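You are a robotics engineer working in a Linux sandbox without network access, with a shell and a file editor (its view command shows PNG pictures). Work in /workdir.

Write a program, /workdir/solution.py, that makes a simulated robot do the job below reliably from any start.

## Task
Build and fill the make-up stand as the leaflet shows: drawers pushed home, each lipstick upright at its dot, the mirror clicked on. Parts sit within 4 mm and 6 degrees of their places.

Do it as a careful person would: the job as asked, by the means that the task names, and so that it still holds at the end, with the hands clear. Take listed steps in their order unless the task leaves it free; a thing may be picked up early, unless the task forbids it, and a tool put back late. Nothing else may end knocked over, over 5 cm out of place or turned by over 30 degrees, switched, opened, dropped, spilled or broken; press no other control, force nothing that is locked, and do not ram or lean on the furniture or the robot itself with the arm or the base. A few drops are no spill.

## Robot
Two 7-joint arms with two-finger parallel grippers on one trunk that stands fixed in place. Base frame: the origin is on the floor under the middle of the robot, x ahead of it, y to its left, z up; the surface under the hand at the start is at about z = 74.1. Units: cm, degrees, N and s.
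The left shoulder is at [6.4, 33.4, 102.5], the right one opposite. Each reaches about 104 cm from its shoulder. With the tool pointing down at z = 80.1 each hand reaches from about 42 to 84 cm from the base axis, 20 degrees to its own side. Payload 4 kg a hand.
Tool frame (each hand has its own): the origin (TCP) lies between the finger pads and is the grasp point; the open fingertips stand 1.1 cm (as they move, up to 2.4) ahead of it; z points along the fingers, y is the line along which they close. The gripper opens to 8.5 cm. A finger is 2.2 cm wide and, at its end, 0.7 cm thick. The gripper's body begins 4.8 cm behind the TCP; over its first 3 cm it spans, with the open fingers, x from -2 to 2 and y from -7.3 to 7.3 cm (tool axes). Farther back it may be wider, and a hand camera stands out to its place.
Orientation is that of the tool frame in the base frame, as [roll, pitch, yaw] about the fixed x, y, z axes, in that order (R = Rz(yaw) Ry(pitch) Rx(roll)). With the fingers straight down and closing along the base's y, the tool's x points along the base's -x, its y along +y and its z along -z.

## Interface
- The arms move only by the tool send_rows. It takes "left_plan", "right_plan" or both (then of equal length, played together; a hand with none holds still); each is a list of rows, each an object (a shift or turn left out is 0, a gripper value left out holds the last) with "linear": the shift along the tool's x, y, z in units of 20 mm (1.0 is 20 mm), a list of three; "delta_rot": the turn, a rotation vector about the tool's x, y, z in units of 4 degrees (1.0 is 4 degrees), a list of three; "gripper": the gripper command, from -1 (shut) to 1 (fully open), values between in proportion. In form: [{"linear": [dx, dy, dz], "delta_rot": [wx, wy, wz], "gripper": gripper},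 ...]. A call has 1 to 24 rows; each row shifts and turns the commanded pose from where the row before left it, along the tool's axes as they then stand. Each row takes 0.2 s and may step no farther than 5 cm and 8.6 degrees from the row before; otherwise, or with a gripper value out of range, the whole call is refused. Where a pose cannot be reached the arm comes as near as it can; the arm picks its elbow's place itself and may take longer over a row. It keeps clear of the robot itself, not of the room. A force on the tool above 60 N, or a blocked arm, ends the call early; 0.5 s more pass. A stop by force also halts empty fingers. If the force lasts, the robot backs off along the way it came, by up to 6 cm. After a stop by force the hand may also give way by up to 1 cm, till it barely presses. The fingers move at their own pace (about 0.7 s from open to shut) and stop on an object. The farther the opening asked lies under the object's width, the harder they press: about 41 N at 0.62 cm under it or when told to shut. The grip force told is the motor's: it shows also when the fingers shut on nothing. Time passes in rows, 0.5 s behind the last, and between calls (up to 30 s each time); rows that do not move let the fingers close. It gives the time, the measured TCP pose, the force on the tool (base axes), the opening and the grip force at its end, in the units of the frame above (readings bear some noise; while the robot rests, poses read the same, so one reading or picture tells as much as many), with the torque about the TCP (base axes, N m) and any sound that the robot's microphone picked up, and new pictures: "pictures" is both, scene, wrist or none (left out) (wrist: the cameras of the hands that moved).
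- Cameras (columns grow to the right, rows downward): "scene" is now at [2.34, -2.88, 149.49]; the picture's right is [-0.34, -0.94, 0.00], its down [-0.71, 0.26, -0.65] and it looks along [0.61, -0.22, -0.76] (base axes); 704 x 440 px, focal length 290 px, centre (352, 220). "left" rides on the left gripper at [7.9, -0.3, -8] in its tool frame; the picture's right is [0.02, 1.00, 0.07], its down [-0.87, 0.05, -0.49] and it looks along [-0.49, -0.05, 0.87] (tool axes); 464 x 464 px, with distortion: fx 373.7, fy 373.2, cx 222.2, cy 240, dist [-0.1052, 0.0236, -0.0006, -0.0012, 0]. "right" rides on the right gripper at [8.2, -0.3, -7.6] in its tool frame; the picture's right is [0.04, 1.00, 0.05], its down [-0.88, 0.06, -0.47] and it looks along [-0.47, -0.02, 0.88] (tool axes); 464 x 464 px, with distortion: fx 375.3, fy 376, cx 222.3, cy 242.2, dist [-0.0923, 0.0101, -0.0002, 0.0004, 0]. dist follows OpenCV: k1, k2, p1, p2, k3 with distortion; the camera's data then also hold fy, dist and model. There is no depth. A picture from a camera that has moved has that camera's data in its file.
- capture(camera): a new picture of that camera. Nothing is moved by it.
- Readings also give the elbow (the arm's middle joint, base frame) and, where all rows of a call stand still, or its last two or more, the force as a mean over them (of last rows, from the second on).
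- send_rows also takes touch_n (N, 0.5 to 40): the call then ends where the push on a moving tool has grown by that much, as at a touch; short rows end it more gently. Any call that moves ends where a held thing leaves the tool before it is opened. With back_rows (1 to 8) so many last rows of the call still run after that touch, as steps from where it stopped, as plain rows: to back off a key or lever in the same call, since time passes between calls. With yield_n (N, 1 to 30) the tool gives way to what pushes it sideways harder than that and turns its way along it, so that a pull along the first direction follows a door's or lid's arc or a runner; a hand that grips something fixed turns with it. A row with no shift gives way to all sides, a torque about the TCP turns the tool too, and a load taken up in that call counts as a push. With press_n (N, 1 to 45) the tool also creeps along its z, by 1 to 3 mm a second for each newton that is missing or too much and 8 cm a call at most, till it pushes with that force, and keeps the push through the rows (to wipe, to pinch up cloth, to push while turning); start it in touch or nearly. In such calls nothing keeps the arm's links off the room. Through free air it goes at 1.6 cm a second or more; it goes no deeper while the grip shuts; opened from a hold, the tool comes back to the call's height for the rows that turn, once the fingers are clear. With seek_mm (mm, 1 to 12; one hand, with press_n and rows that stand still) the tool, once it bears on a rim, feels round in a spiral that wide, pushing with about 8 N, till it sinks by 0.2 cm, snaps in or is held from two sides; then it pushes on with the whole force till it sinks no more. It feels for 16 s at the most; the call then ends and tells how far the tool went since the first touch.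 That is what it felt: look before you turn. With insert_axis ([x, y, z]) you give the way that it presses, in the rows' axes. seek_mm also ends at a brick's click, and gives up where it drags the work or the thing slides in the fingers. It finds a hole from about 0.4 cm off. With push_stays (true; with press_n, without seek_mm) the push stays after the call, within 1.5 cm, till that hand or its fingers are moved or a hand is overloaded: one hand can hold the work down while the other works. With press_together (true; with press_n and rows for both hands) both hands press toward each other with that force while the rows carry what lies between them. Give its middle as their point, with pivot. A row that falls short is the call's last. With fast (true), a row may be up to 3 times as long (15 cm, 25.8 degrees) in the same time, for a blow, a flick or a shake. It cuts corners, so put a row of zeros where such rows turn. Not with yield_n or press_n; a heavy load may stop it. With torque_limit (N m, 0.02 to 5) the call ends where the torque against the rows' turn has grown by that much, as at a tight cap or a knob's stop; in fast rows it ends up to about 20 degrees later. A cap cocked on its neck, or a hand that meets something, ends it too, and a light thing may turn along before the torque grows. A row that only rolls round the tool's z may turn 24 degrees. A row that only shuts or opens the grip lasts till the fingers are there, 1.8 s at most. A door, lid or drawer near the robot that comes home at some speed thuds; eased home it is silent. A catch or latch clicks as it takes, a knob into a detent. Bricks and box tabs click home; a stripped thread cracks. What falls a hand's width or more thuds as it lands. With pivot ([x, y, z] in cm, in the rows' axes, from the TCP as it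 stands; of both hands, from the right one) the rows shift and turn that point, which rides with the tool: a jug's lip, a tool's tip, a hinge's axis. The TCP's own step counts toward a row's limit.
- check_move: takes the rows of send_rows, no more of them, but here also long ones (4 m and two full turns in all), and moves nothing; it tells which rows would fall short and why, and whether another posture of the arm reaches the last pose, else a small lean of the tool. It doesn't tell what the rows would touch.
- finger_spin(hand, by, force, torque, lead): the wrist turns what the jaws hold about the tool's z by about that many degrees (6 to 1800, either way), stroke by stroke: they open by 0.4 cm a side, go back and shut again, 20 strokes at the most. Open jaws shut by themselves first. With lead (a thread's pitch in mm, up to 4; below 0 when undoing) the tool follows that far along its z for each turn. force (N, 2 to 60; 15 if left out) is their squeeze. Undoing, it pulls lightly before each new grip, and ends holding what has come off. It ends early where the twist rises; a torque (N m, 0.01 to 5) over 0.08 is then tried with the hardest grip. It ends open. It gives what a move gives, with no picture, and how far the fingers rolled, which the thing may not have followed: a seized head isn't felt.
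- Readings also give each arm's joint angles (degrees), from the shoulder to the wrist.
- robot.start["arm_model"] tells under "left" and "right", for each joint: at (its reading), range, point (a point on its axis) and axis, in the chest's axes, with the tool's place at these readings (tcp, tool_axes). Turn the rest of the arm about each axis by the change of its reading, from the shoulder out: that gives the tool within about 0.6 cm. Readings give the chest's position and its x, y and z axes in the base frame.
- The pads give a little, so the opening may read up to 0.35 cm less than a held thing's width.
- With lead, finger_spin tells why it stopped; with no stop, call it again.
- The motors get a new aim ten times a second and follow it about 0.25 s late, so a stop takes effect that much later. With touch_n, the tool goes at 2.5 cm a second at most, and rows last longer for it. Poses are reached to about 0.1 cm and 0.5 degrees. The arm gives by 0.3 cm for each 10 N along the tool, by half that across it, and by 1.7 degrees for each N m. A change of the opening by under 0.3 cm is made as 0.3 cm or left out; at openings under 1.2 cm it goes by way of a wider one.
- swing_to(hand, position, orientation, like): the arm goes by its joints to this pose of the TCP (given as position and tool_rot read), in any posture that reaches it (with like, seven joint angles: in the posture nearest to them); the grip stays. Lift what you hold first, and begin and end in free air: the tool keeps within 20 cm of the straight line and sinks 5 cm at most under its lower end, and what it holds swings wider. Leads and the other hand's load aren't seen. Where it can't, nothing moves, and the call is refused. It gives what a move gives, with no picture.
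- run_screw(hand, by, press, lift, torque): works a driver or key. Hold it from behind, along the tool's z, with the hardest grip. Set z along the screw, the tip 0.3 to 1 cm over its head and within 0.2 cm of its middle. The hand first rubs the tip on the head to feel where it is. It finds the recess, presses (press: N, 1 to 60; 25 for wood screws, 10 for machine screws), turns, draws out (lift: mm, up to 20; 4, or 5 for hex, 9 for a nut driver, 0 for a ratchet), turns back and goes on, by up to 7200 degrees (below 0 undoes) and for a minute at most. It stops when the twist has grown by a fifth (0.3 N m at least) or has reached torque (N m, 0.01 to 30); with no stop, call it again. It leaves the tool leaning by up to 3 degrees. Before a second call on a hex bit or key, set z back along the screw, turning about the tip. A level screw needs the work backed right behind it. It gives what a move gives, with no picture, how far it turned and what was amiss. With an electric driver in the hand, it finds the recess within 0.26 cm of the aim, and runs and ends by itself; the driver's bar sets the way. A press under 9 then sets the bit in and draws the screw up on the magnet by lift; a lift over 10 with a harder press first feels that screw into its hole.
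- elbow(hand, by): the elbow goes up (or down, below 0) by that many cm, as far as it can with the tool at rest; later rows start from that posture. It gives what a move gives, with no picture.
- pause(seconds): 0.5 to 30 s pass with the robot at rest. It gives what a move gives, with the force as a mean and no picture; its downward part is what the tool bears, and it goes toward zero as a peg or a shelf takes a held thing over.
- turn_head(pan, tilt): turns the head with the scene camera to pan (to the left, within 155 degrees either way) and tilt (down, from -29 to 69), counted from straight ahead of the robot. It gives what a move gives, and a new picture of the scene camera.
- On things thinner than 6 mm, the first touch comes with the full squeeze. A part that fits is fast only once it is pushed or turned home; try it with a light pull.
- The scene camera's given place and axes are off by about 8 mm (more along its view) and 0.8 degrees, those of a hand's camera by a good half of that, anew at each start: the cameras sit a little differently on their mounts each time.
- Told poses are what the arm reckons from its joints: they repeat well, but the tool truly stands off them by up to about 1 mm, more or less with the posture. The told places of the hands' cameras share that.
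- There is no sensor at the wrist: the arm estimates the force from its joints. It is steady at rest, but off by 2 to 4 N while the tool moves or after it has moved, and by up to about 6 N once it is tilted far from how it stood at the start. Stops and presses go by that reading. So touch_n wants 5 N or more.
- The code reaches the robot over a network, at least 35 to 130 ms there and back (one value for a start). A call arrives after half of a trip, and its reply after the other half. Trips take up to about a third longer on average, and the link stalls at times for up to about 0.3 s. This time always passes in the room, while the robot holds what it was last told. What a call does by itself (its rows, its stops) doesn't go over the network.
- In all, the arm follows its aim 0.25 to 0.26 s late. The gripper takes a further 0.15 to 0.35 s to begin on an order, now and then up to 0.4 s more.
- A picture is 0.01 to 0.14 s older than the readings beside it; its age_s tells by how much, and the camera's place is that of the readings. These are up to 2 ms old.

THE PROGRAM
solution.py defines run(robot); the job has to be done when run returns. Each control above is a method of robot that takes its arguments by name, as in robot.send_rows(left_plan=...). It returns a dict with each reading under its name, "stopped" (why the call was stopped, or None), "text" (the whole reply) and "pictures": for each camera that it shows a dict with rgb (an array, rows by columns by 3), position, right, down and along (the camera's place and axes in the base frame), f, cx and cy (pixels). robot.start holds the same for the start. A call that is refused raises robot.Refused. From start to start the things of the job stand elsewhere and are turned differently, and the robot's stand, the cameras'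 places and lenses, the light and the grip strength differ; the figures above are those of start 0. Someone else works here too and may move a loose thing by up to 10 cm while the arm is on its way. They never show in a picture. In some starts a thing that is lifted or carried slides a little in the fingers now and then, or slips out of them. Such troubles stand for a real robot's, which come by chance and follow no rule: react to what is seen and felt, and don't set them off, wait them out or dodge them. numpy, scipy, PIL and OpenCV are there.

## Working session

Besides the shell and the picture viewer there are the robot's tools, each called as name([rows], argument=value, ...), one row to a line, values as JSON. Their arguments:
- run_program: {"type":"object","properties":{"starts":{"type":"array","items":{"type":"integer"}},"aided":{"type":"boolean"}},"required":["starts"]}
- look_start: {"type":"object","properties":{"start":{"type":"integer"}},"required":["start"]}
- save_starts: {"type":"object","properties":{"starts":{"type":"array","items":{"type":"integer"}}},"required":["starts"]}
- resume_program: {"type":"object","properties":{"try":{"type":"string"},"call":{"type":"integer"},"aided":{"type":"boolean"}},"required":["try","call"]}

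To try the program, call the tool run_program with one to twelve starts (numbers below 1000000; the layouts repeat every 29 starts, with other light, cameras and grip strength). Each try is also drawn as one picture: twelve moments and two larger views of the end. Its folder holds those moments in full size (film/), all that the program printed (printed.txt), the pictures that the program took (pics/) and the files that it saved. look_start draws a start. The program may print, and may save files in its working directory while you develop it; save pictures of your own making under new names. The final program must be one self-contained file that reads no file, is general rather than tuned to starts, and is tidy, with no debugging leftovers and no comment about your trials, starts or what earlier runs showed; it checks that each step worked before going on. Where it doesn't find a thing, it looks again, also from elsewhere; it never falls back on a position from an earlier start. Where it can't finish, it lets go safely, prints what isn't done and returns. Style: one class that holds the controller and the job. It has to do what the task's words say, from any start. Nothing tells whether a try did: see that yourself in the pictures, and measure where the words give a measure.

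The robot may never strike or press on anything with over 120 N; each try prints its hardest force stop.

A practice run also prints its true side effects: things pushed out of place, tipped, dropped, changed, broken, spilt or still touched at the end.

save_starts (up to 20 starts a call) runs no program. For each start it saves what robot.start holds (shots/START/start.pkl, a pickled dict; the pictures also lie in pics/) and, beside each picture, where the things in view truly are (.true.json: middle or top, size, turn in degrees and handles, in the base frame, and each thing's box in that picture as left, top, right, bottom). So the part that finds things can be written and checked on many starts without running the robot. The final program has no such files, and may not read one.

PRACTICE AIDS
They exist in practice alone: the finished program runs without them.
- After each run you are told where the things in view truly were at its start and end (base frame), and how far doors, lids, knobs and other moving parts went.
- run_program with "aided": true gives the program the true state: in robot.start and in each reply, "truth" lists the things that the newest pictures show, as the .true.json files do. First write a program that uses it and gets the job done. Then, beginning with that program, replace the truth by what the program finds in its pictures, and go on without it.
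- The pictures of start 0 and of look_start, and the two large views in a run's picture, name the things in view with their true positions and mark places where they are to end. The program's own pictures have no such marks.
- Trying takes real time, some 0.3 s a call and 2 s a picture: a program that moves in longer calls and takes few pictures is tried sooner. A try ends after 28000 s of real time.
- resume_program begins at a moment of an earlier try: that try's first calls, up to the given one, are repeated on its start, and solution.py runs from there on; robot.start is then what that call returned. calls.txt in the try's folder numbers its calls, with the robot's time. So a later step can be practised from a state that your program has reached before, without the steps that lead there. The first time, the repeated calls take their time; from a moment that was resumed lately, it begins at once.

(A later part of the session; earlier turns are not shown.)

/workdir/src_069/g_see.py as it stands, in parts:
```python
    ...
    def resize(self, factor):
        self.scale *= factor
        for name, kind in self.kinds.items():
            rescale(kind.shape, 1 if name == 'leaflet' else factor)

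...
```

View /workdir/runs/069_start195/film.png

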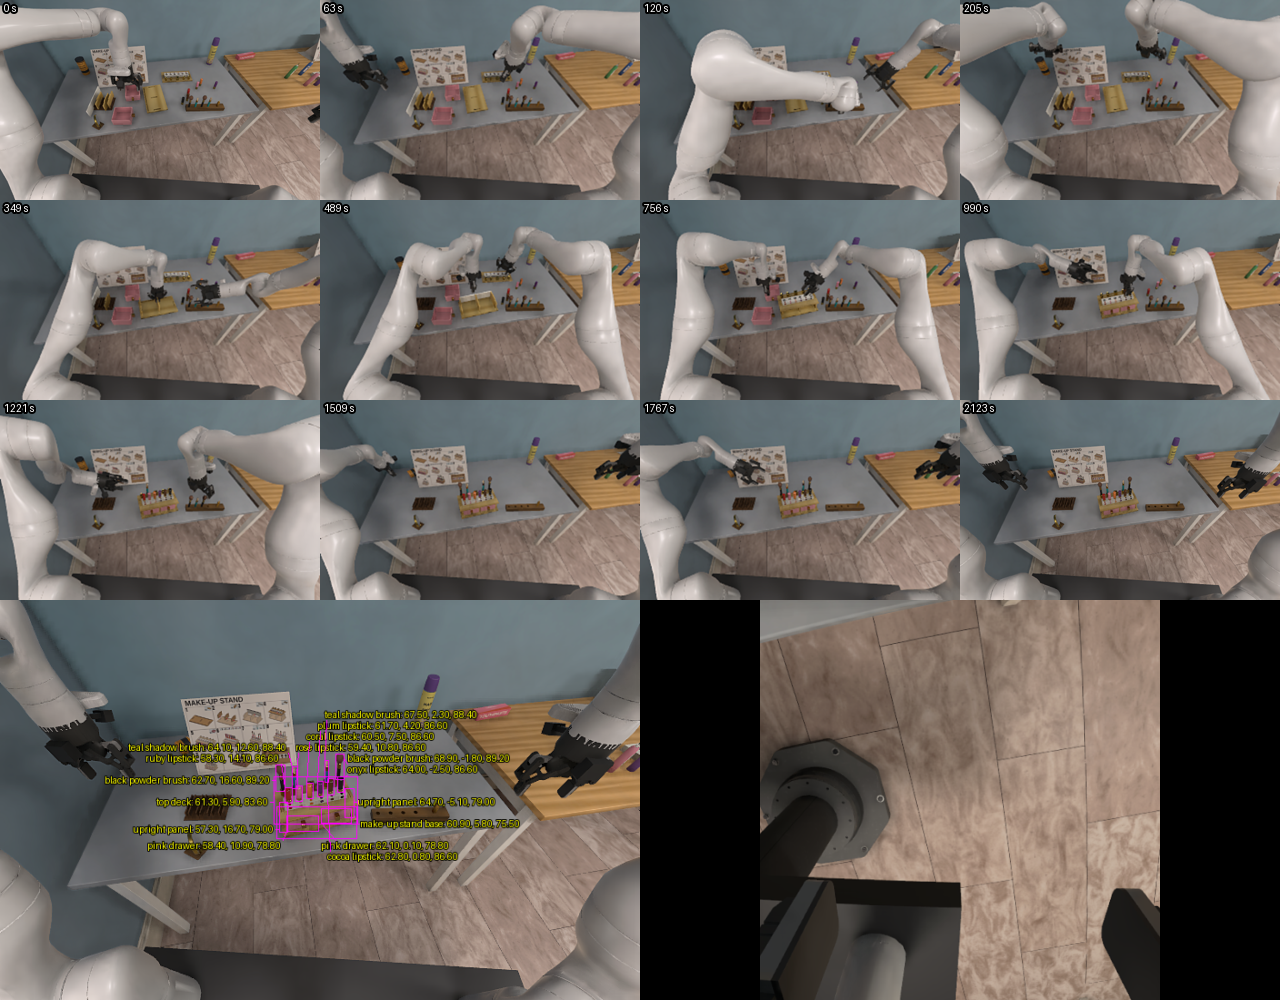

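```bash
cd /workdir && cat runs/069_start195/printed.txt; grep -n "post" runs/069_start195/log.txt | cut -c1-200 | head -50
```

```text
Mishap: stopped in row 7 (right hand): the held thing left the tool.
Mishap: no hand can put the post aside.
Mishap: no hand can put the post aside.
Mishap: no hand can put the post aside.
Mishap: no hand can bring the post to its place.
Mishap: no hand can bring the post to its place.
Mishap: no hand can bring the post to its place.
Mishap: no hand can bring the post to its place.
Mishap: no hand can put the post aside.
Mishap: no hand can bring the post to its place.
Not done: post, 1 more.
calls 1270 real 2135
71:60 183s likeliest post 0.20 59 [60.04 -25.78 74.97]
76:65 201s likeliest post 0.21 59 [62.78 -29.42 75.24]
79:67 213s likeliest post 0.20 59 [62.79 -29.43 75.24]
95:90 238s likeliest post 0.27 59 [58.35 40.5 75.08]
102:98 257s likeliest post 0.25 59 [58.35 40.44 75.11]
118:121 285s likeliest post 0.27 59 [91.99 71.22 75.09]
361:336 692s still post 0.43 16.94 [-0.01 0.07 -0.01 -0.05 -0.06 0.14]
368:344 702s measure post 0.45 [-0.01 -0.21 0.03 0.34 -0.33 0.04] [0 0 0 0 0 0]
386:364 743s likeliest post 0.44 19 [96.1 73.4 75.84]
387:364 746s likeliest post 0.44 19 [95.92 71.44 76.67]
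388:364 746s REFOUND post [96.1 73.4 75.84 22.6 -1.8 -89]
860:800 1512s plan post None
861:800 1512s plan post None
862:800 1514s plan post None
863:800 1514s MISHAP no hand can put the post aside work>advance>plan_step>plan_aside
865:800 1514s NUDGE post left 6.95 [93.85 72.47 85.34 140 -40 71.6] [-5.69 1.89 0]
918:849 1565s still post 0.07 39.13 [0.01 0 0 -0.01 0.02 -0.02]
925:857 1571s measure post 0.01 [0.02 0.01 0 -0.07 0.04 0.02] [0 0 0 0 0 0]
931:863 1581s likeliest post 0.34 59 [96.51 57.06 75.14]
932:863 1587s likeliest post 0.37 59 [97.75 56.17 78.25]
937:868 1601s likeliest post 0.22 59 [88.54 64.29 75.1]
938:868 1609s likeliest post 0.37 59 [97.75 56.17 78.25]
944:875 1631s likeliest post 0.33 59 [96.81 57.49 75.44]
945:875 1639s likeliest post 0.34 59 [93.02 60.45 78.78]
961:898 1677s likeliest post 0.33 59 [60.65 -40.47 76.05]
962:898 1687s likeliest post 0.34 59 [93.02 60.45 78.78]
969:906 1715s likeliest post 0.33 59 [60.65 -40.47 76.05]
970:906 1725s likeliest post 0.37 59 [92.92 60.5 78.99]
971:906 1725s REFOUND post [92.92 60.5 78.99 97.1 8.3 50.1]
973:906 1726s plan post None
974:906 1726s plan post None
975:906 1727s plan post None
976:906 1729s plan post None
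977:906 1729s MISHAP no hand can put the post aside work>advance>plan_step>plan_aside
1028:952 1786s still post 0.00 0.00 [0 0 0 0 0 0]
1034:959 1794s measure post 0.47 [0.05 0 0.1 0.18 -0.08 0.47] [0 0 0 0 0 0]
1044:971 1806s likeliest post 0.43 19 [93.86 60.19 75.64]
1045:971 1808s likeliest post 0.49 19 [97.54 56.37 78.32]
1046:971 1808s REFOUND post [97.54 56.37 78.32 54.8 4.4 -130.3]
1048:971 1808s plan post None
1049:971 1809s plan post None
1050:971 1810s plan post None
1051:971 1811s plan post None
1052:971 1811s MISHAP no hand can put the post aside work>advance>plan_step>plan_aside
1095:1008 1849s still post 0.00 0.00 [0 0 0 0 0 0]
1101:1015 1856s measure post 0.57 [-0.02 0 -0.01 -0.3 0.14 -0.09] [0 0 0 0 0 0]
1103:1015 1856s plan post None
1104:1015 1856s plan post None
1105:1015 1856s MISHAP no hand can bring the post to its place work>advance>plan_step
1149:1053 1892s still post 0.00 0.00 [0 0 0 0 0 0]
```

```bash
cd /workdir && ls runs/069_start195/pics | head -60; ./lg.sh 069_start195 0 126 | cut -c1-160 | head -90; cat src/g_see.py
```

```text
000_left.json
000_left.png
000_right.json
000_right.png
000_scene.json
000_scene.png
004_left.json
004_left.png
005_right.json
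005_right.png
007_left.json
007_left.png
008_right.json
008_right.png
011_left.json
011_left.png
012_right.json
012_right.png
014_left.json
014_left.png
015_right.json
015_right.png
017_left.json
017_left.png
018_right.json
018_right.png
021_left.json
021_left.png
022_right.json
022_right.png
024_left.json
024_left.png
025_right.json
025_right.png
033_left.json
033_left.png
038_left.json
038_left.png
039_left.json
039_left.png
048_right.json
048_right.png
053_right.json
053_right.png
054_right.json
054_right.png
058_right.json
058_right.png
063_left.json
063_left.png
068_left.json
068_left.png
073_left.json
073_left.png
074_left.json
074_left.png
079_left.json
079_left.png
080_right.json
080_right.png
22 likeliest base 0.74 6 [68.98 8.91 75.21]
22 likeliest deck 0.52 19 [95.78 -8.22 75.11]
22 likeliest drawer 0.68 6 [71.57 25.37 74.98]
22 likeliest drawer 0.68 6 [50.44 27.73 74.7]
22 calibrated 25.59 74.84 [-0.21 0.36 0.2 -0.38 -0.14 -0.06] [-0.75 0.41 1.28 0.34 0.1 0.31] 0.81 0.90
22 likeliest base 0.84 6 [68.88 8.89 74.85]
22 likeliest deck 0.62 6 [95.63 -8.29 74.82]
22 likeliest drawer 0.77 6 [71.48 25.38 74.85]
22 likeliest drawer 0.77 6 [50.34 27.71 74.82]
22 likeliest leaflet 0.52 19 [81.77 35.6 75.23]
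45 calibrated 25.63 74.75 [-0.2 0.34 0.21 -0.49 -0.2 -0.11] [-0.72 0.4 1.28 0.29 -0.01 0.34] 0.81 0.89
45 likeliest upright 0.73 1 [61.46 47.05 75.11]
45 likeliest back panel 0.64 1 [61.25 50.91 75.19]
45 likeliest upright 0.71 1 [60.43 41.51 75.12]
45 likeliest upright 0.82 1 [62.73 39.31 75.12]
45 likeliest ruby lipstick 0.64 1 [73.16 -16.39 74.74]
45 likeliest rose lipstick 0.65 1 [81.21 -24.09 74.79]
45 likeliest coral lipstick 0.69 1 [85.07 -27.4 74.77]
45 likeliest plum lipstick 0.62 1 [82.24 -38.39 74.75]
45 likeliest cocoa lipstick 0.59 1 [68.13 -15.63 74.75]
45 likeliest onyx lipstick 0.64 1 [64.55 -11.85 74.79]
45 likeliest shadow brush 0.36 59 [61.26 -28.9 75.26]
52 likeliest shadow brush 0.45 19 [61.25 -28.84 75.22]
52 likeliest shadow brush 0.36 59 [60.54 -20.13 75.16]
60 likeliest shadow brush 0.42 59 [60.61 -20.11 75.11]
60 likeliest powder brush 0.55 1 [60.2 -15.84 75.19]
60 likeliest powder brush 0.52 19 [60.93 -24.48 75.17]
60 likeliest mirror 0.58 1 [43.47 41.19 75.56]
60 likeliest post 0.20 59 [60.04 -25.78 74.97]
65 likeliest post 0.21 59 [62.78 -29.42 75.24]
67 likeliest post 0.20 59 [62.79 -29.43 75.24]
90 likeliest post 0.27 59 [58.35 40.5 75.08]
98 likeliest post 0.25 59 [58.35 40.44 75.11]
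121 likeliest post 0.27 59 [91.99 71.22 75.09]
121 RIM 0.63 -167.40 3.00
121 POINT 1
121 CHOSEN upright left [0 0 5.2] 0 2.63 3.20 left [0 0 5.2] 0 1.32 3.20 meet None cost 3.96
126 measure upright 0.82 [-0.02 -0.04 0.01 0.03 0.2 0.01]

    # ------------------------------------------------------------ looking

    def picture(self, hand):
        shot, mount = self.robot.capture(camera=hand)['pictures'][hand], self.mounts[hand]
        tools = {hand: told_camera(shot) @ inverse(mount.told), OTHER[hand]: self.tool(OTHER[hand])}
        return make_view(hand, shot, mount, tools, [thing('hand', hand_shape(self.opening(side)), pose(), side) for side in tools])

    def viewpoint(self, hand, points, distance, dislike, headroom):
        """The best tool pose from which to see the points, and its cost; dislike rates the lines of sight."""
        target, camera = points.mean(0), self.mounts[hand].told @ self.mounts[hand].pose
        obstacles, other = self.obstacles(), OTHER[hand]
        blockers = [(item.shape, self.where(item), -.1) for item in self.things]
        blockers.append((hand_shape(round(self.opening(other), 1)), self.tool(other), .3))
        tools = np.vstack([pose(target) @ GAZES @ shift(z=-distance - more) @ turn(X, -7) @ inverse(camera) for more in (0, 7, 16)])
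        towards = apply(inverse(self.aims[hand] @ camera @ turn(X, 7)), target)
        if angle_between(towards, Z) < 14 and norm(towards) > distance - 5:
            tools = np.vstack([tools, self.aims[hand][None]])
        eyes = (tools @ camera)[:, :3, 3]
        costs = self.strain(hand, tools, 10) + dislike(unit(target - eyes)) + .5 * abs(norm(target - eyes, axis=1) - distance)
        costs += 5 * np.maximum(self.height + headroom - tools[:, 2, 3], 0)
        costs += 4 * (norm(tools[:, :3, 3] - self.aims[hand][:3, 3], axis=1) > .1)
        best = np.inf, None
        for index in np.argsort(costs):
            if costs[index] >= best[0]:
                break
            if self.arm_gap(hand, [tools[index]]) > 6:
                cost = costs[index] + 25 * (1 - unhidden(eyes[index], points, blockers).mean())
                if cost < best[0] and self.clearance(hand_shape(WIDE_OPEN), [tools[index]], obstacles, 4) > 3.9:
                    best = cost, tools[index]
        return best

    def look_at(self, points, distance, dislike, hands=SIDES, headroom=0.):
        """A picture of the points by the free hand that sees them best, as a list of one view or none."""
        for _ in range(4):
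            options = [(*self.viewpoint(hand, points, distance, dislike, headroom), hand) for hand in hands if not self.held(hand)]
            cost, tool, hand = min(options, key=first_of)
            log('look_at', hand, cost)  #D
            if tool is None:
                break
            with contextlib.suppress(RuntimeError):
                if sum(apart(tool, self.aims[hand])) > .1:
                    self.travel(hand, tool)
                if self.opening(hand) < 8:
                    self.set_opening(hand, WIDE_OPEN)
                return [self.picture(hand)]
        return []

    def look_round(self, place, distance, count, hands=SIDES):
        """Pictures of a place from several sides, from above whatever may have come to stand there."""
        views = []

        def dislike(rays):
            return 20 * abs(rays[:, 2] + .85) + sum(30 * np.maximum(rays @ view.told[:3, 2] - .5, 0) for view in views)

        for _ in range(count):
            views += self.look_at(np.array([place]), distance, dislike, hands, TALLEST + 2)
        return views

    def sweep(self, skew=0):
        """Pictures of the whole table from above, by both hands at once."""
        columns = [((8, 0), (-52, -4)), ((28, 10), (-34, -3)), ((44, 20), (-12, 0))]
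        views = []
        for x, lean, row in ((66, 36, columns), (51, 17, columns[::-1])):
            for column in row:
                goals = {hand: shift(x, y, self.height + 38) @ turn(X, roll) @ turn(Z, -skew * SIDES[hand])
                         @ turn(Y, -lean) @ FINGERS_DOWN for hand, (y, roll) in zip(SIDES, column)}
                views += self.look_from(goals, WIDE_OPEN)
        return views

    def look_from(self, goals, opening):
        """Takes the free hands, high above the table, to their goals, and a picture with each."""
        paths, goals = {}, {hand: goal for hand, goal in goals.items() if not self.held(hand)}
        for hand, goal in goals.items():
            above = drawn_in(hand, shift(z=goal[2, 3] - self.aims[hand][2, 3]) @ self.aims[hand])
            paths[hand] = route(hand, self.joints(hand), [self.aims[hand], above], [goal])
        self.play(paths, opening)
        return [self.picture(hand) for hand in goals]

    # ------------------------------------------------------------ finding

    def resize(self, factor):
        self.scale *= factor
        for name, kind in self.kinds.items():
            rescale(kind.shape, 1 if name == 'leaflet' else factor)

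    def spread(self, item, spread):
        """The spread of a thing's pose, without the turn that a round thing doesn't show."""
        return np.array(spread, float) * [1, 1, 1, 1, 1, self.kinds[item.name].symmetry != ROUND]

    def overlaps(self, item, others):
        """Whether a thing would reach into one of the others, or lie in the leaflet's plane like a picture in it."""
        points = apply(self.where(item), item.shape.skin - .15 * item.shape.normals)
        for other in others:
            depth, share = (.8, .4) if other.name == 'leaflet' else (-.1, .08)
            local = apply(inverse(self.where(other)), points)
            if norm(local - other.shape.centre, axis=1).min() < other.shape.radius and (distance_to(other.shape, local) < depth).mean() > share:
                return True
        return False

    def likeliest(self, name, views, stances, near=None, height_doubt=.15, tilt_doubt=.5, on_top=False):
        """The best match in the views for a kind of thing, among the known things or on top of them, with its score."""
        kind, area, others = self.kinds[name], self.table, self.things
        if near is not None:
            area = area * (.2 * within(9, near) + .8 * within(18, near))
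        layer = layer_maker(views, [item for item in others if not on_top or item.name in (name, 'leaflet')], self.height, self.table)

        def offers(stance, sunk):
            period = 360 / kind.symmetry if stance[2, 2] > .99 else 360
            marks = marks_of(kind.shape, stance, sunk, on_top)
            for score, frame in proposals(marks, period, layer, area if area.any() else self.table):
                item = thing(name, kind.shape, shift(z=self.height) @ frame @ stance)
                item.sunk = sunk
                yield score, item

        best = -1., None
        ranked = heapq.merge(*itertools.starmap(offers, stances), key=lambda offer: -offer[0])
        for rank, (_, item) in enumerate(itertools.islice(ranked, 60)):
            upward = abs(item.pose[2, :3])
            shifts = (.25 + .05 * (kind.shape.high - kind.shape.low)) * (1 - upward) + height_doubt * upward
            spread = self.spread(item, np.r_[shifts, tilt_doubt * (1 - upward) + 3 * upward])
            if tilt_doubt > 2:
                fit(item, views, spread, others)
            elif kind.shape.radius < 5.5:
                adjust(sightings(views, [item], others), [(item, spread * [1, 1, 1, 1, 1, 4], item.pose)], (3, 2))
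            result = fit(item, views, spread, others, wide=kind.shape.radius >= 5.5)
            score = result.support * result.amount / (result.amount + 8) * colour_match(item, views, others)
            if score > best[0] and not self.overlaps(item, others):
                best = score, item
            if best[0] > FOUND + .1 * (rank < 19) and rank >= (6 if kind.symmetry == 1 else 1):
                break
        log('likeliest', name, best[0], rank, best[1] and best[1].pose[:3, 3])  #D
        return best

    def find(self, name, views, near=None, stances=None, enough=FOUND, perches=(), **options):
        """Finds a thing that isn't known yet, in one of the stances on the table or of the perches on other things.
        Where the views don't show it, more are taken and added to them. At first all parts are there, so a weaker match
        will do for one that has been missed before."""
        kind, enough = self.kinds[name], enough - .04 * min(self.missed.count(name), 3) * (not self.stand)
        for attempt in range(6):
            score, item = self.likeliest(name, views, stances or [(kind.stance, kind.sunk)], near if attempt < 3 else None, **options)
            if perches and score < FOUND + .1:
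                score, item = max((score, item), self.likeliest(name, views, perches, near, on_top=True, **options), key=first_of)
            if score > enough - .016 * attempt:
                self.things.append(item)
                return item
            place = near if near is not None and attempt == 0 else item and apply(item.pose, item.shape.centre)
            if attempt in (2, 4) or place is None:
                self.park_both()
                views += self.sweep(30 * (3 - attempt))
            else:
                views += self.look_round(place, 22 + kind.shape.radius, 2)
        self.missed.append(name)
        raise LookupError(f'the {name} is nowhere to be seen')

    def calibrate_on_fingers(self, hand, views):
        """Finds how a camera sits on its hand from where it shows the fingers."""
        mount, trials = self.mounts[hand], []
        for offset in (-.7, 0, .7):
            mount.pose = shift(y=offset)
            search(finger_sightings(views), mount, [.4, .3, .5, .1, .1, .4], camera_leverage)
            fingers = finger_sightings(views)
            adjust(fingers, [(mount, np.full(6, .5), pose())])
            trials.append((support(fingers)[0], mount.pose))
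        mount.pose = max(trials, key=first_of)[1]

    def calibrate(self, views, parts):
        """Fits the cameras' mounts, the kit's scale and the table's height to parts that stand on the table."""
        def scale_and_height(seen):
            outward = ((seen.world - seen.subject.pose[:3, 3]) * seen.gain).sum(1)
            return np.c_[.03 * outward, seen.gain[:, 2]] * (seen.subject.hand is None)

        for tolerance in (5, 4, 3, 2, 1.5, 1, .8, .8):
            for part in parts:
                part.pose = levelled(part.pose, self.height)
            free = [(mount, np.full(6, .5), pose()) for mount in self.mounts.values()]
            free += [(view.error, .6 * ARM_ERROR, pose()) for view in views]
            free += [(part, np.array([1, 1, 0, 0, 0, 5.]), part.pose) for part in parts]
            step, _ = adjust(sightings(views, parts, self.things) + finger_sightings(views[:6]), free, (tolerance,),
                             scale_and_height, 2)
            self.resize(1 + .03 * step[-2])
            self.height += step[-1]
        log('calibrated', self.scale * 26.4, self.height, *[difference(pose(), m.pose) for m in self.mounts.values()], support(sightings(views, parts, self.things))[0], support(finger_sightings(views[:6]))[0])  #D

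    def survey(self):
        """Calibrates the hand cameras and finds all parts and what stands in their way."""
        views = self.look_from({hand: shift(58, y, self.height + 38) @ turn(Y, -30) @ FINGERS_DOWN
                                for hand, y in zip(SIDES, (16, -30))}, 2.5) + self.sweep()
        for hand, mount in self.mounts.items():
            own = [view for view in views if view.name == hand]
            self.calibrate_on_fingers(hand, own[:2])
            mount.table = table_colour(own, self.height)
        self.resize(.96 / self.scale)
        self.things = []
        self.table = table_area(views, self.height)
        large = ('base', 'deck', 'drawer', 'drawer')
        self.height = np.median([self.find(name, views, enough=.3, height_doubt=.8).pose[2, 3] for name in large])
        self.calibrate(views, self.things)
        self.things = []
        self.base, *_ = parts = [self.find(name, views) for name in large]
        self.find('leaflet', views)
        self.table &= within(REACH, shoulder('left')) | within(REACH, shoulder('right'))
        for hand, side in SIDES.items():
            self.parks[hand][1, 3] = side * max(44, side * self.base.pose[1, 3] + 42)
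        for hand in SIDES:
            self.park(OTHER[hand])
            views += self.look_round(self.base.pose[:3, 3], 34, 3, [hand])
        self.calibrate(views, parts)
        rack = self.find('upright', views).pose[:3, 3] + 4 * Z
        for name in ('back panel', 'upright', 'upright'):
            self.find(name, views, rack)
        for shade in SHADES:
            self.find(shade + ' lipstick', views)
        brushes = [self.find(name, views) for name in reversed(CUPS) for _ in CUPS[name]]
        self.find('mirror', views)
        self.find('post', views, np.mean([part.pose[:3, 3] for part in brushes], axis=0) + 5 * Z, enough=.35)
        self.map_table(views)
        log_survey(self, views)  #D

    def map_table(self, views):
        """Maps the holders, of which the rack is hidden by its panels, the area of the job, the usable table top,
        and the part of it where lost things are sought, which leaves out other people's."""
        layer = layer_maker(views, self.things, self.height, self.table)
        dark = cv2.morphologyEx(np.uint8(np.maximum(layer('dark', .4), layer('dark', 2.6)) > .55), cv2.MORPH_OPEN, np.ones((4, 4)))
        dark |= distance_map(np.vstack([apply(panel.pose, panel.shape.skin[norm(panel.shape.skin, axis=1) < 3.5])
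                                        for panel in self.things if panel.name in PANELS])) < 1.4
        cells = GRID_ORIGIN + 2 * CELL * np.argwhere(dark[::2, ::2])
        cells = cells[KDTree([item.pose[:2, 3] for item in self.things if self.kinds[item.name].stance[2, 3]]).query(cells)[0] < 6]
        self.holders = np.vstack([np.c_[cells, np.full(len(cells), self.height + z)] for z in (.9, 2.6)])
        points = self.obstacles()
        self.bounds = ConvexHull(np.vstack([points] + [(shoulder(hand), self.parks[hand][:3, 3]) for hand in SIDES])[:, :2]).equations
        feet = points[points[:, 2] < self.height + 2, :2]
        outside, inland = distance_map(feet), inside_rim(layer_maker(views, self.things, self.height)('edge', 0), feet)
        bare = cv2.morphologyEx(np.uint8(layer('table', 0) > .42), cv2.MORPH_CLOSE, np.ones((3, 3)))
        self.margins = CELL * cv2.distanceTransform(((outside < 1.5) | bare & (outside < 11)) & (inland > .5), cv2.DIST_L2, 3)
        foreign = cv2.morphologyEx(np.uint8(layer('table', 0) < .2), cv2.MORPH_OPEN, np.ones((7, 7))) & (outside > 10)
        self.table = (outside < 3) | (cv2.dilate(foreign, np.ones((5, 5))) == 0) & self.table & (outside < 25) & (inland > -1)
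```

look_start(start=195)

```text
time_s: 0.0
left_position: [50.71, 19.49, 102.19]
left_tool_rot: [-179.9, -0.2, 179.9]
left_wrist_force: [0.0, 0.0, 0.0]
left_torque: [0.0, 0.0, 0.0]
left_opening: 8.5
left_gripper_force: 0.1
left_joint angles: [-10.6, 29.3, -44.4, 80.9, 20.3, 78.2, 145.8]
left_elbow: [25.7, 37.42, 139.39]
right_position: [31.72, -56.58, 109.32]
right_tool_rot: [-180.0, 0.1, -180.0]
right_wrist_force: [0.0, 0.0, 0.0]
right_torque: [0.0, 0.0, 0.0]
right_opening: 8.5
right_gripper_force: 0.0
right_joint angles: [-37.9, 4.9, 5.4, 92.7, -0.5, 82.4, -136.6]
right_elbow: [8.61, -35.7, 144.4]
chest position: [-0.01, 0.01, 102.47]
chest axes: [[1.0, 0.0001, 0.0], [-0.0001, 1.0, 0.0], [0.0, 0.0, 1.0]]
head pan, tilt: [3.2, 49.5]
pictures: runs/071_start195/pics/000_scene.png, runs/071_start195/pics/000_right.png, runs/071_start195/pics/000_left.png
```

```bash
cd /workdir && python - <<'E'
import cv2,glob
im=cv2.imread('runs/069_start195/pics/000_scene.png')
cv2.imwrite('v/a.jpg',cv2.resize(im[60:330,150:600],None,fx=3,fy=3,interpolation=cv2.INTER_CUBIC))
E
ls runs/071_start195/pics; ls runs/069_start195/pics | sed -n 60,120p | grep png | tr '\n' ' '
```

```text
000_left.json
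000_left.png
000_right.json
000_right.png
000_scene.json
000_scene.png
080_right.png 082_left.png 091_left.png 092_right.png 094_left.png 095_right.png 098_left.png 099_right.png 1003_left.png 1007_right.png 1011_right.png 1014_left.png 1018_left.png 101_left.png 1022_left.png 1026_left.png 102_right.png 1030_left.png 1037_left.png 1038_right.png 1040_left.png 1041_right.png 1043_left.png 1044_right.png 1046_left.png 1047_right.png 1049_left.png 104_left.png 1050_right.png 1052_left.png 1053_right.png 
```

View /workdir/v/a.jpg

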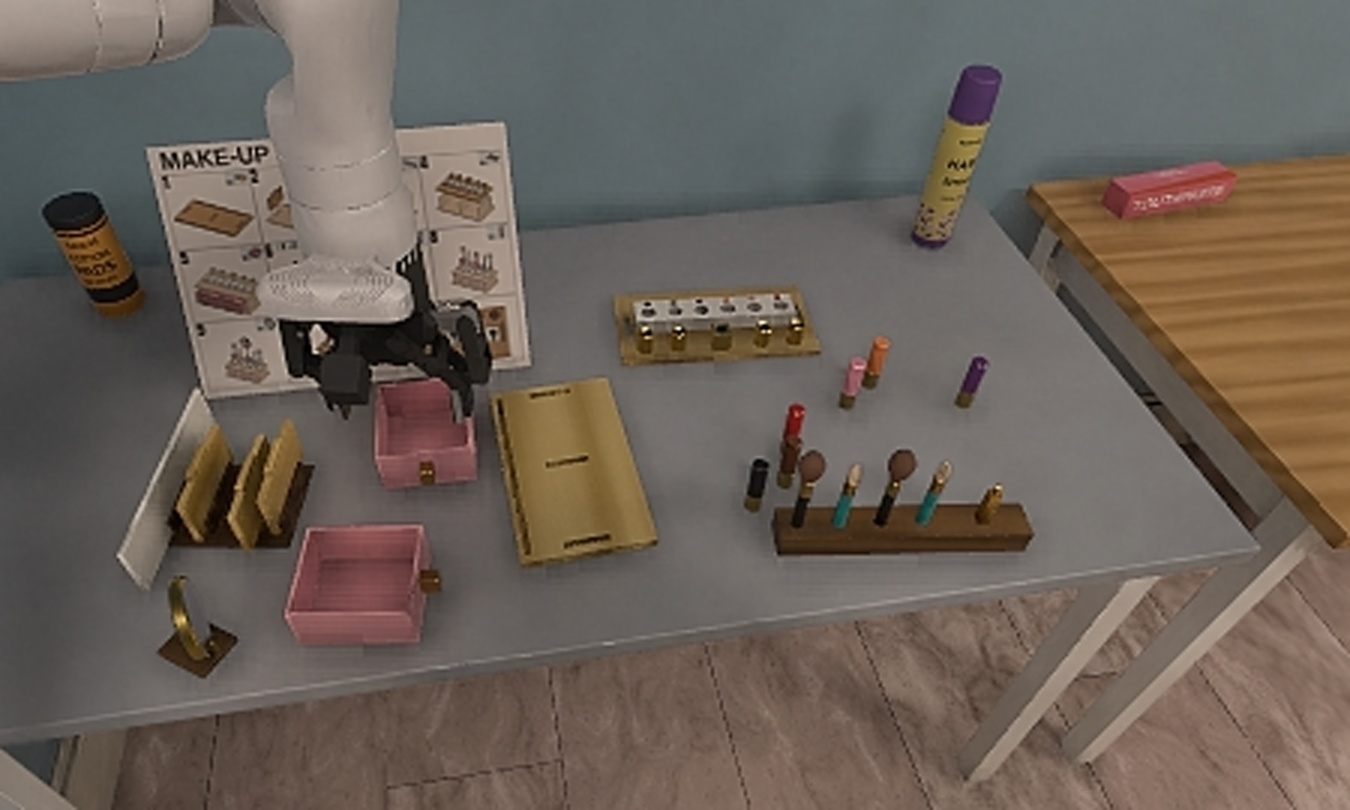

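```bash
cd /workdir && cat t_find.py; cat src/e_find.py; ls runs/069_start195/*.pkl | head -20; cat src/z_log.py
```

```text
import dev
from dev import *
def at(run,call):
    """builder at a saved point with the present kinds"""
    d=pickle.load(open(f'/workdir/runs/{run}/state_{call}.pkl','rb')); p=StandBuilder.__new__(StandBuilder); p.__dict__.update(d); s=p.scale; p.kinds=all_kinds(); p.scale=1.; p.resize(s); p.robot=None; p.missed=[]; p.awkward=[]; p.pushes=[]
    p.__dict__.setdefault('bounds',ConvexHull(np.vstack([p.obstacles()]+[(shoulder(h),p.parks[h][:3,3]) for h in SIDES])[:,:2]).equations)
    for t in p.things+p.lost: t.shape=p.kinds[t.name].shape
    return p
def views(p,run,a,b): return [v for v in tape_views(p,run,b) if v.call>a]


# ---------------------------------------------------------------- finding things by their colours
# A colour is told against the table's: log ratios of red to green and of green to blue, and log brightness.

COLOURS = {  # name: (middle, spread)
    'table': ((0, 0, -.1), (.07, .08, .25)), 'white': ((.03, .05, .45), (.08, .1, .17)),
    'dark': ((.28, .22, -.6), (.13, .12, .35)), 'pale': ((.2, .45, .42), (.12, .14, .2)),
    'wood': ((.25, .52, 0), (.14, .22, .5)), 'brass': ((.25, .62, -.3), (.15, .27, .5)),
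    'gleam': ((.26, .7, -.3), (.15, .27, .5)), 'gold': ((.35, .9, -.35), (.2, .42, .5)),
    'ebony': ((.24, .23, -1.22), (.18, .22, .3)),
    'pink': ((.42, .01, .15), (.14, .09, .35)), 'sable': ((.3, .23, -.26), (.1, .1, .3)),
    'cream': ((.14, .21, .22), (.1, .1, .3)), 'teal': ((-.62, .02, -.6), (.3, .14, .35)),
    'ruby': ((1.16, -.05, -.07), (.25, .35, .35)), 'rose': ((.47, -.16, .17), (.13, .1, .34)),
    'coral': ((.59, .49, .23), (.14, .24, .31)), 'plum': ((.47, -.58, -.37), (.21, .17, .33)),
    'cocoa': ((.36, .27, -.53), (.12, .16, .26)), 'onyx': ((.03, .03, -1.13), (.11, .13, .36))}
RIVALS = {'gleam': {'dark': 1}, 'gold': {'dark': .3}, **dict.fromkeys(SHADES, dict.fromkeys(SHADES, 1))}  # with their weights
CELL = .4
GRID_ORIGIN, GRID_CELLS = np.array([20., -90.]), (248, 464)
GRID = GRID_ORIGIN + CELL * np.stack(np.indices(GRID_CELLS), -1)


def cells_of(points):
    return tuple(np.clip(np.rint((points[:, :2] - GRID_ORIGIN) / CELL), 0, np.array(GRID_CELLS) - 1).astype(int).T)


def within(radius, place):
    return norm(GRID - place[:2], axis=2) < radius


def distance_map(points):
    """How far each cell lies outside the area that the points span."""
    hull = cv2.convexHull(np.int32(cells_of(points)).T[:, ::-1].copy())
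    return CELL * cv2.distanceTransform(cv2.fillConvexPoly(np.ones(GRID_CELLS, np.uint8), hull, 0), cv2.DIST_L2, 3)


def table_colour(views, height):
    """The commonest colour that one camera sees at the table's height, as log RGB."""
    points = np.stack(np.meshgrid(np.arange(50., 90), np.arange(-45., 50), height), -1).reshape(-1, 3)
    logs = np.log(4 + np.vstack([sample(view.smooth, project(view, camera_of(view), points))[visible(view, points, [])]
                                 for view in views]))
    hues = logs - logs.mean(1, keepdims=True)
    alike = max((norm(hues - hue, axis=1) < .05 for hue in hues[::len(hues) // 200 + 1]), key=np.sum)
    return hues[alike].mean(0) + np.median(logs[alike].mean(1))


def uncovered(view, things):
    """A mask of the pixels that show neither a hand nor one of the things."""
    mask, camera = np.ones(view.smooth.shape[:2], np.uint8), camera_of(view)
    for blocker in list(things) + view.hands:
        corners = apply(placed(blocker, view), blocker.shape.corners)
        for pixels in project(view, camera, corners[apply(inverse(camera), corners)[..., 2].min(1) > 1]):
            cv2.fillConvexPoly(mask, cv2.convexHull(np.clip(pixels, -3000, 3000).astype(np.int32)), 0)
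    return cv2.erode(mask, np.ones((3, 3)))


def tones(view):
    """A view's colours against the table's, with the fall of the light over the picture taken out."""
    if view.tones is None:
        red, green, blue = cv2.split(np.log(view.smooth + 4) - view.mount.table.astype(np.float32))
        level = np.maximum(np.maximum(red, green), blue)
        bare = (np.hypot(red - green, green - blue) < .1) * (abs(level) < .8) * uncovered(view, [])
        sums = cv2.GaussianBlur(cv2.resize(np.dstack([bare * level, bare]), (29, 29), interpolation=cv2.INTER_AREA), (0, 0), 3)
        level -= cv2.resize(sums[..., 0] / (sums[..., 1] + .03), level.shape[::-1])
        view.tones = np.dstack([red - green, green - blue, level])
    return view.tones


def evened(values, normals):
    """Tones of a lipstick's colour as if evenly lit: the more a face turns upward, the brighter and richer it looks."""
    lit = np.maximum(normals[..., 2:], 0) - .25
    return values * (1 - lit * [.25, .25, 0]) - lit * [0, 0, .37]


def likeness(values, colour):
    """How surely each of the tones is that colour, rather than the table's, a rival's or some other."""
    def closeness(name):
        middle, spread = np.float32(COLOURS[name])
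        return np.exp(-.5 * np.minimum((values - middle) ** 2 @ spread ** -2, 50))

    rivals = {colour: 1, 'table': 1, **RIVALS.get(colour, {})}
    return closeness(colour) / (sum(weight * closeness(name) for name, weight in rivals.items()) + .02)


def showing(view, look):
    """How surely each pixel shows a colour, or is near an edge."""
    if look != 'edge':
        return likeness(tones(view), look)
    contrast = norm(cv2.morphologyEx(view.smooth, cv2.MORPH_GRADIENT, np.ones((5, 5))), axis=2)
    return contrast ** 2 / (contrast ** 2 + 35 ** 2)


def layer_maker(views, known, height, area=1, doubt=.6):
    """Returns a function that maps, over an area of the table, where all views show a colour at a height above it."""
    masks = [uncovered(view, known) for view in views]
    knots = GRID_ORIGIN + CELL * (8 * np.stack(np.indices(np.array(GRID_CELLS) // 8), -1) + 3.5)

    @functools.lru_cache(maxsize=None)
    def pictures(colour):
        return [np.dstack([np.uint8(255 * showing(view, colour)) * mask, 255 * mask]) for view, mask in zip(views, masks)]

    @functools.lru_cache(maxsize=None)
    def layer(colour, z):
        points = np.dstack([knots, np.full(knots.shape[:2], height + z)])
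        grids = [np.clip(project(view, camera_of(view), points), -9999, 9999).astype(np.float32) for view in views]
        sums = sum(np.float32(cv2.remap(picture, cv2.resize(grid, GRID_CELLS[::-1]), None, cv2.INTER_LINEAR))
                   for grid, picture in zip(grids, pictures(colour)))
        return area * sums[..., 0] / (sums[..., 1] + 255 * doubt)

    return layer


def table_area(views, height):
    """The cells that lie on the table top."""
    bare = np.uint8(layer_maker(views, [], height, doubt=.05)('table', 0) > .42)
    bare = cv2.morphologyEx(bare, cv2.MORPH_OPEN, np.ones((7, 7)))
    count, labels, stats, _ = cv2.connectedComponentsWithStats(bare)
    patches = [label for label in range(1, count) if stats[label, cv2.CC_STAT_AREA] > .15 * bare.sum()]
    return cv2.fillConvexPoly(0 * bare, cv2.convexHull(cv2.findNonZero(np.uint8(np.isin(labels, patches)))), 1)


def inside_rim(edges, points):
    """How far each cell lies inside the table's near rim, the first straight edge on the robot's side of the points.
    The floor beyond may have the table's colour. If no such edge shows, the table is taken to end at the points."""
    def rim_towards(bearing):
        out, along = turn(Z, bearing)[:2, :2].T
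        reach = (points @ out).max() + np.arange(-1.4, 12, .2)
        lines = reach[:, None, None] * out + np.linspace((points @ along).min(), (points @ along).max(), 120)[:, None] * along
        profile = np.median(sample(edges, (lines - GRID_ORIGIN)[..., ::-1] / CELL), axis=1)
        rise = profile[7:] - np.maximum.accumulate(profile)[:-7]
        return rise.max(), out, reach[7 + rise.argmax() * (rise.max() > .2)]

    _, outward, distance = max(map(rim_towards, np.arange(150, 210, .2)), key=first_of)
    log('RIM', _, heading(outward), distance - (points @ outward).max())  #D
    return distance - GRID @ outward


def spread_out(points, count):
    """So many of the points that lie far from each other."""
    chosen, distances = [], np.full(len(points), np.inf)
    for _ in range(min(count, len(points))):
        chosen.append(distances.argmax())
        distances = np.minimum(distances, norm(points - points[chosen[-1]], axis=1))
    return points[chosen]


def marks_of(body, stance, sunk, with_edges):
    """Weighted points at which a shape so standing shows each of its colours, and points beside it where it doesn't."""
    points, normals = apply(stance, body.skin), body.normals @ stance[:3, :3].T
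    looks = np.select([(body.colours == 'wood') & (normals[:, 2] > .7), body.colours == 'brass'], ['pale', 'gleam'], body.colours)
    usable = (looks != '') & (body.skin[:, 2] >= sunk) & (normals[:, 2] > np.where(np.isin(looks, ('wood', 'white')), .4, -.4))
    patches = {look: (points[own], (points - .2 * normals)[own]) for look in np.unique(looks[usable]) for own in [usable & (looks == look)]}
    if with_edges:
        edges = apply(stance, body.points) + body.radii[:, None] * np.cross(Z, stance[:3, 2])
        patches['edge'] = edges, edges
    shares, marks = np.sqrt([len(outer) for outer, _ in patches.values()]), []
    for (colour, (outer, inner)), share in zip(patches.items(), shares / shares.sum()):
        beside = np.vstack([outer + apply(turn(Z, angle), X) for angle in range(0, 360, 45)])
        beside = beside[KDTree(outer[:, :2]).query(beside[:, :2])[0] > .9]
        for places, weight in ((inner, share), (beside, -.8 * share)):
            places = spread_out(places, int(40 * share) + 1)
            marks += [Record(place=place, colour=colour, weight=np.float32(weight / len(places))) for place in places]
    return marks


def proposals(marks, period, layer, area):
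    """Yields the level poses in an area at which the marks are met best, each with its score."""
    places = np.array([mark.place for mark in marks])
    rows, columns = np.nonzero(area)
    corner = np.array([rows.min(), columns.min()])
    area = area[corner[0]:rows.max() + 1, corner[1]:columns.max() + 1]
    yaws = np.arange(0, period, min(15., 45 / norm(places[:, :2], axis=1).max()))
    scores = np.zeros((len(yaws),) + area.shape, np.float32)
    turns = np.array([turn(Z, yaw)[:2, :3] for yaw in yaws])
    for mark in marks:
        padded = mark.weight * np.pad(layer(mark.colour, round(mark.place[2] / .7) * .7), 90)
        for score, (i, j) in zip(scores, np.rint(turns @ mark.place / CELL).astype(int) + corner + 90):
            score += padded[i:i + area.shape[0], j:j + area.shape[1]]
    scores *= area
    while True:
        k, i, j = np.unravel_index(scores.argmax(), scores.shape)
        yield scores[k, i, j], shift(*(GRID_ORIGIN + CELL * (corner + (i, j)))) @ turn(Z, yaws[k])
        scores[abs(wrapped(yaws - yaws[k], period)) < min(25, period / 8), max(i - 4, 0):i + 5, max(j - 4, 0):j + 5] = 0


def colour_match(subject, views, others):
    """How well the views show each of a thing's colours where it should be; a colour out of sight counts as doubtful."""
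    body = subject.shape
    _, labels, counts = np.unique(body.colours, return_inverse=True, return_counts=True)
    picks = np.flatnonzero(~np.isin(body.colours, ('', 'white')) & (body.skin[:, 2] >= subject.sunk)
                           & (np.random.default_rng(0).random(len(labels)) < 250 / counts[labels]))
    found = {colour: [.2] for colour in body.colours[picks]}
    for view in views if found else ():
        frame, camera = placed(subject, view), camera_of(view, subject)
        points, normals = apply(frame, body.skin[picks]), body.normals[picks] @ frame[:3, :3].T
        seen = (normals * unit(camera[:3, 3] - points)).sum(1) > .3
        seen &= visible(view, points, [subject] + excluding(others, [subject]), subject)
        for colour in set(body.colours[picks][seen]):
            own = seen & (body.colours[picks] == colour)
            values = sample(tones(view), project(view, camera, points[own]))
            found[colour].extend(likeness(evened(values, normals[own]) if colour in SHADES else values, colour))
    return np.prod([np.mean(values) ** (1 / len(found)) for values in found.values()]) if found else .72
runs/069_start195/fits.pkl
runs/069_start195/state_1015.pkl
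runs/069_start195/state_1061.pkl
runs/069_start195/state_1106.pkl
runs/069_start195/state_1153.pkl
runs/069_start195/state_121.pkl
runs/069_start195/state_1220.pkl
runs/069_start195/state_1264.pkl
runs/069_start195/state_150.pkl
runs/069_start195/state_166.pkl
runs/069_start195/state_201.pkl
runs/069_start195/state_231.pkl
runs/069_start195/state_261.pkl
runs/069_start195/state_277.pkl
runs/069_start195/state_290.pkl
runs/069_start195/state_364.pkl
runs/069_start195/state_400.pkl
runs/069_start195/state_409.pkl
runs/069_start195/state_440.pkl
runs/069_start195/state_465.pkl


# ---------------------------------------------------------------- development only
import pickle, time, os, traceback
np.set_printoptions(precision=2, suppress=True, linewidth=200)
LOG = Record(file=None, t0=time.time(), calls=0, shots=0, talk=False)


def log(*words):
    def text(w):
        if isinstance(w, (float, np.floating)): return f'{w:.2f}'
        if isinstance(w, np.ndarray) and w.shape == (4, 4): return text(np.r_[w[:3, 3], Rotation.from_matrix(w[:3, :3]).as_euler('xyz', degrees=True).round(1)])
        if isinstance(w, np.ndarray): return '[' + ' '.join(f'{x:g}' for x in (w.ravel().round(2) + 0.)) + ']'
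        return str(w)
    print(f'{LOG.calls} {time.time() - LOG.t0:.0f}s', *map(text, words), file=LOG.file, flush=True)


def log_play(self, paths, opening, options):
    if LOG.file:
        for h in paths:
            t = self.tool(h)
            log('   .', h[0], len(paths[h]), t[:3, 3], 'err', t[:3, 3] - self.aims[h][:3, 3], apart(t, self.aims[h])[1], 'F', np.array(self.state[h + '_wrist_force']),
                'open', self.opening(h), options or '', (self.state['stopped'] or '').replace('; the commanded pose is now the measured one', '').replace('the force on the tool changed by as much as was asked', 'touch'), *[l for l in self.state['text'].split('\n') if 'sound' in l or 'heard' in l or 'click' in l or 'thud' in l])


def log_survey(self, views):
    if LOG.file:
        pickle.dump({k: v for k, v in self.__dict__.items() if k not in ('robot', 'troubles')}, open('world.pkl', 'wb'))


def log_plan(plan, part, tag='plan'):
    if LOG.file or LOG.talk:
        log(tag, part.name, *([w for h in (plan.take, plan.put) for w in (h.hand, h.grip.point, h.grip.lean, h.cost, h.opening)] + ['meet', plan.meeting and plan.meeting.offered, 'cost', plan.cost] if plan else [None]))


def log_point(self, *words):
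    if LOG.file:
        pickle.dump({k: v for k, v in self.__dict__.items() if k not in ('robot', 'troubles')}, open(f'state_{LOG.calls}.pkl', 'wb')); log('POINT', *words)


def log_drop(self, part):
    wanted = eval(open('/workdir/drops.txt').read()).get(os.getcwd().split('_start')[-1], {})
    key = part.name.split()[-1] if 'lipstick' in part.name else part.name.split()[0]
    if key in wanted and key not in self.__dict__.setdefault('dropped', []) and part.place:
        self.dropped.append(key); hand = part.hand; rise, side, tilt = wanted[key]
        way = unit((self.base.pose[:3, 3] - self.aims[hand][:3, 3]) * [1, 1, 0])
        if isinstance(side, tuple):
            goals = [self.aims[hand] @ turn(X, t) for t in (tilt, -tilt)]
            goals = [pose(apply(self.base.pose, (*side, rise)) - apply(g @ part.pose, part.shape.centre)) @ g for a in range(0, 360, 30) for g0 in goals for g in [turn(Z, a) @ g0]]
            along = np.array([abs((g @ part.pose)[:3, np.argmax(part.shape.high - part.shape.low)] @ self.base.pose[:3, 1]) for g in goals])
            goal = goals[np.argmin(self.strain(hand, np.array(goals)) + 30 * along)]
            while self.room(hand, goal, self.obstacles()) < .7: goal = shift(z=.3) @ goal
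            self.travel(hand, goal)
        else: self.move(hand, shift(z=rise) @ self.aims[hand], pose(side * way + rise * Z) @ self.aims[hand] @ turn(X, tilt))
        self.set_opening(hand, self.opening(hand) + 1.5); self.set_opening(hand, 0); log('DROPPED', part.name, self.where(part))


def overlay(view, all_seen, k=2):
    im = cv2.resize((255 * (view.rgb[:, :, ::-1] / 255) ** .8).astype(np.uint8), None, fx=k, fy=k, interpolation=cv2.INTER_CUBIC)
    for s in all_seen:
        if s.view is view:
            match(s, 1.)
            for p, o, w in zip(s.pixels, s.offsets, s.strength):
                cv2.circle(im, tuple(np.rint(((p + .5) * k - .5) * 8).astype(int).tolist()), 9, (0, 255, 0) if abs(o) < 1.2 and w > .4 else (0, 0, 255), -1, cv2.LINE_AA, 3)
    return im


def log_fit(self, tag, views, items):
    if LOG.file and views:
        os.makedirs('fits', exist_ok=True)
        seen = sightings(views, items, self.things)
        cv2.imwrite(f'fit_{LOG.calls:04d}_{tag}.jpg', np.hstack([overlay(v, seen) for v in views]), [1, 88])
        light = [Record(**{**v.__dict__, 'smooth': None, 'tones': None, 'rgb': cv2.imencode('.png', v.rgb)[1], 'hands': [(h.hand, 2 * abs(h.shape.points[:, 1]).min()) for h in v.hands]}) for v in views]
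        every = self.things + excluding(items, self.things)
        with open('fits.pkl', 'ab') as f:
            pickle.dump(dict(call=LOG.calls, tag=tag, views=light, scale=self.scale, height=self.height, items=[[t is i for t in every].index(True) for i in items],
                             things=[(t.name, t.pose, t.hand, t.sunk) for t in every]), f)


class Recorder:
    def __init__(self, robot):
        self.robot, self.start, self.Refused = robot, robot.start, robot.Refused
        self.file = open('tape.pkl', 'wb'); self.keep('start', {}, robot.start)

    def keep(self, name, kw, reply):
        reply = dict(reply, pictures={k: dict(p, rgb=cv2.imencode('.png', p['rgb'])[1]) for k, p in (reply.get('pictures') or {}).items()})
        pickle.dump((name, kw, reply), self.file); self.file.flush()

    def __getattr__(self, name):
        def call(**kw):
            reply = getattr(self.robot, name)(**kw); LOG.calls += 1; self.keep(name, kw, reply)
            return reply
        return call
```

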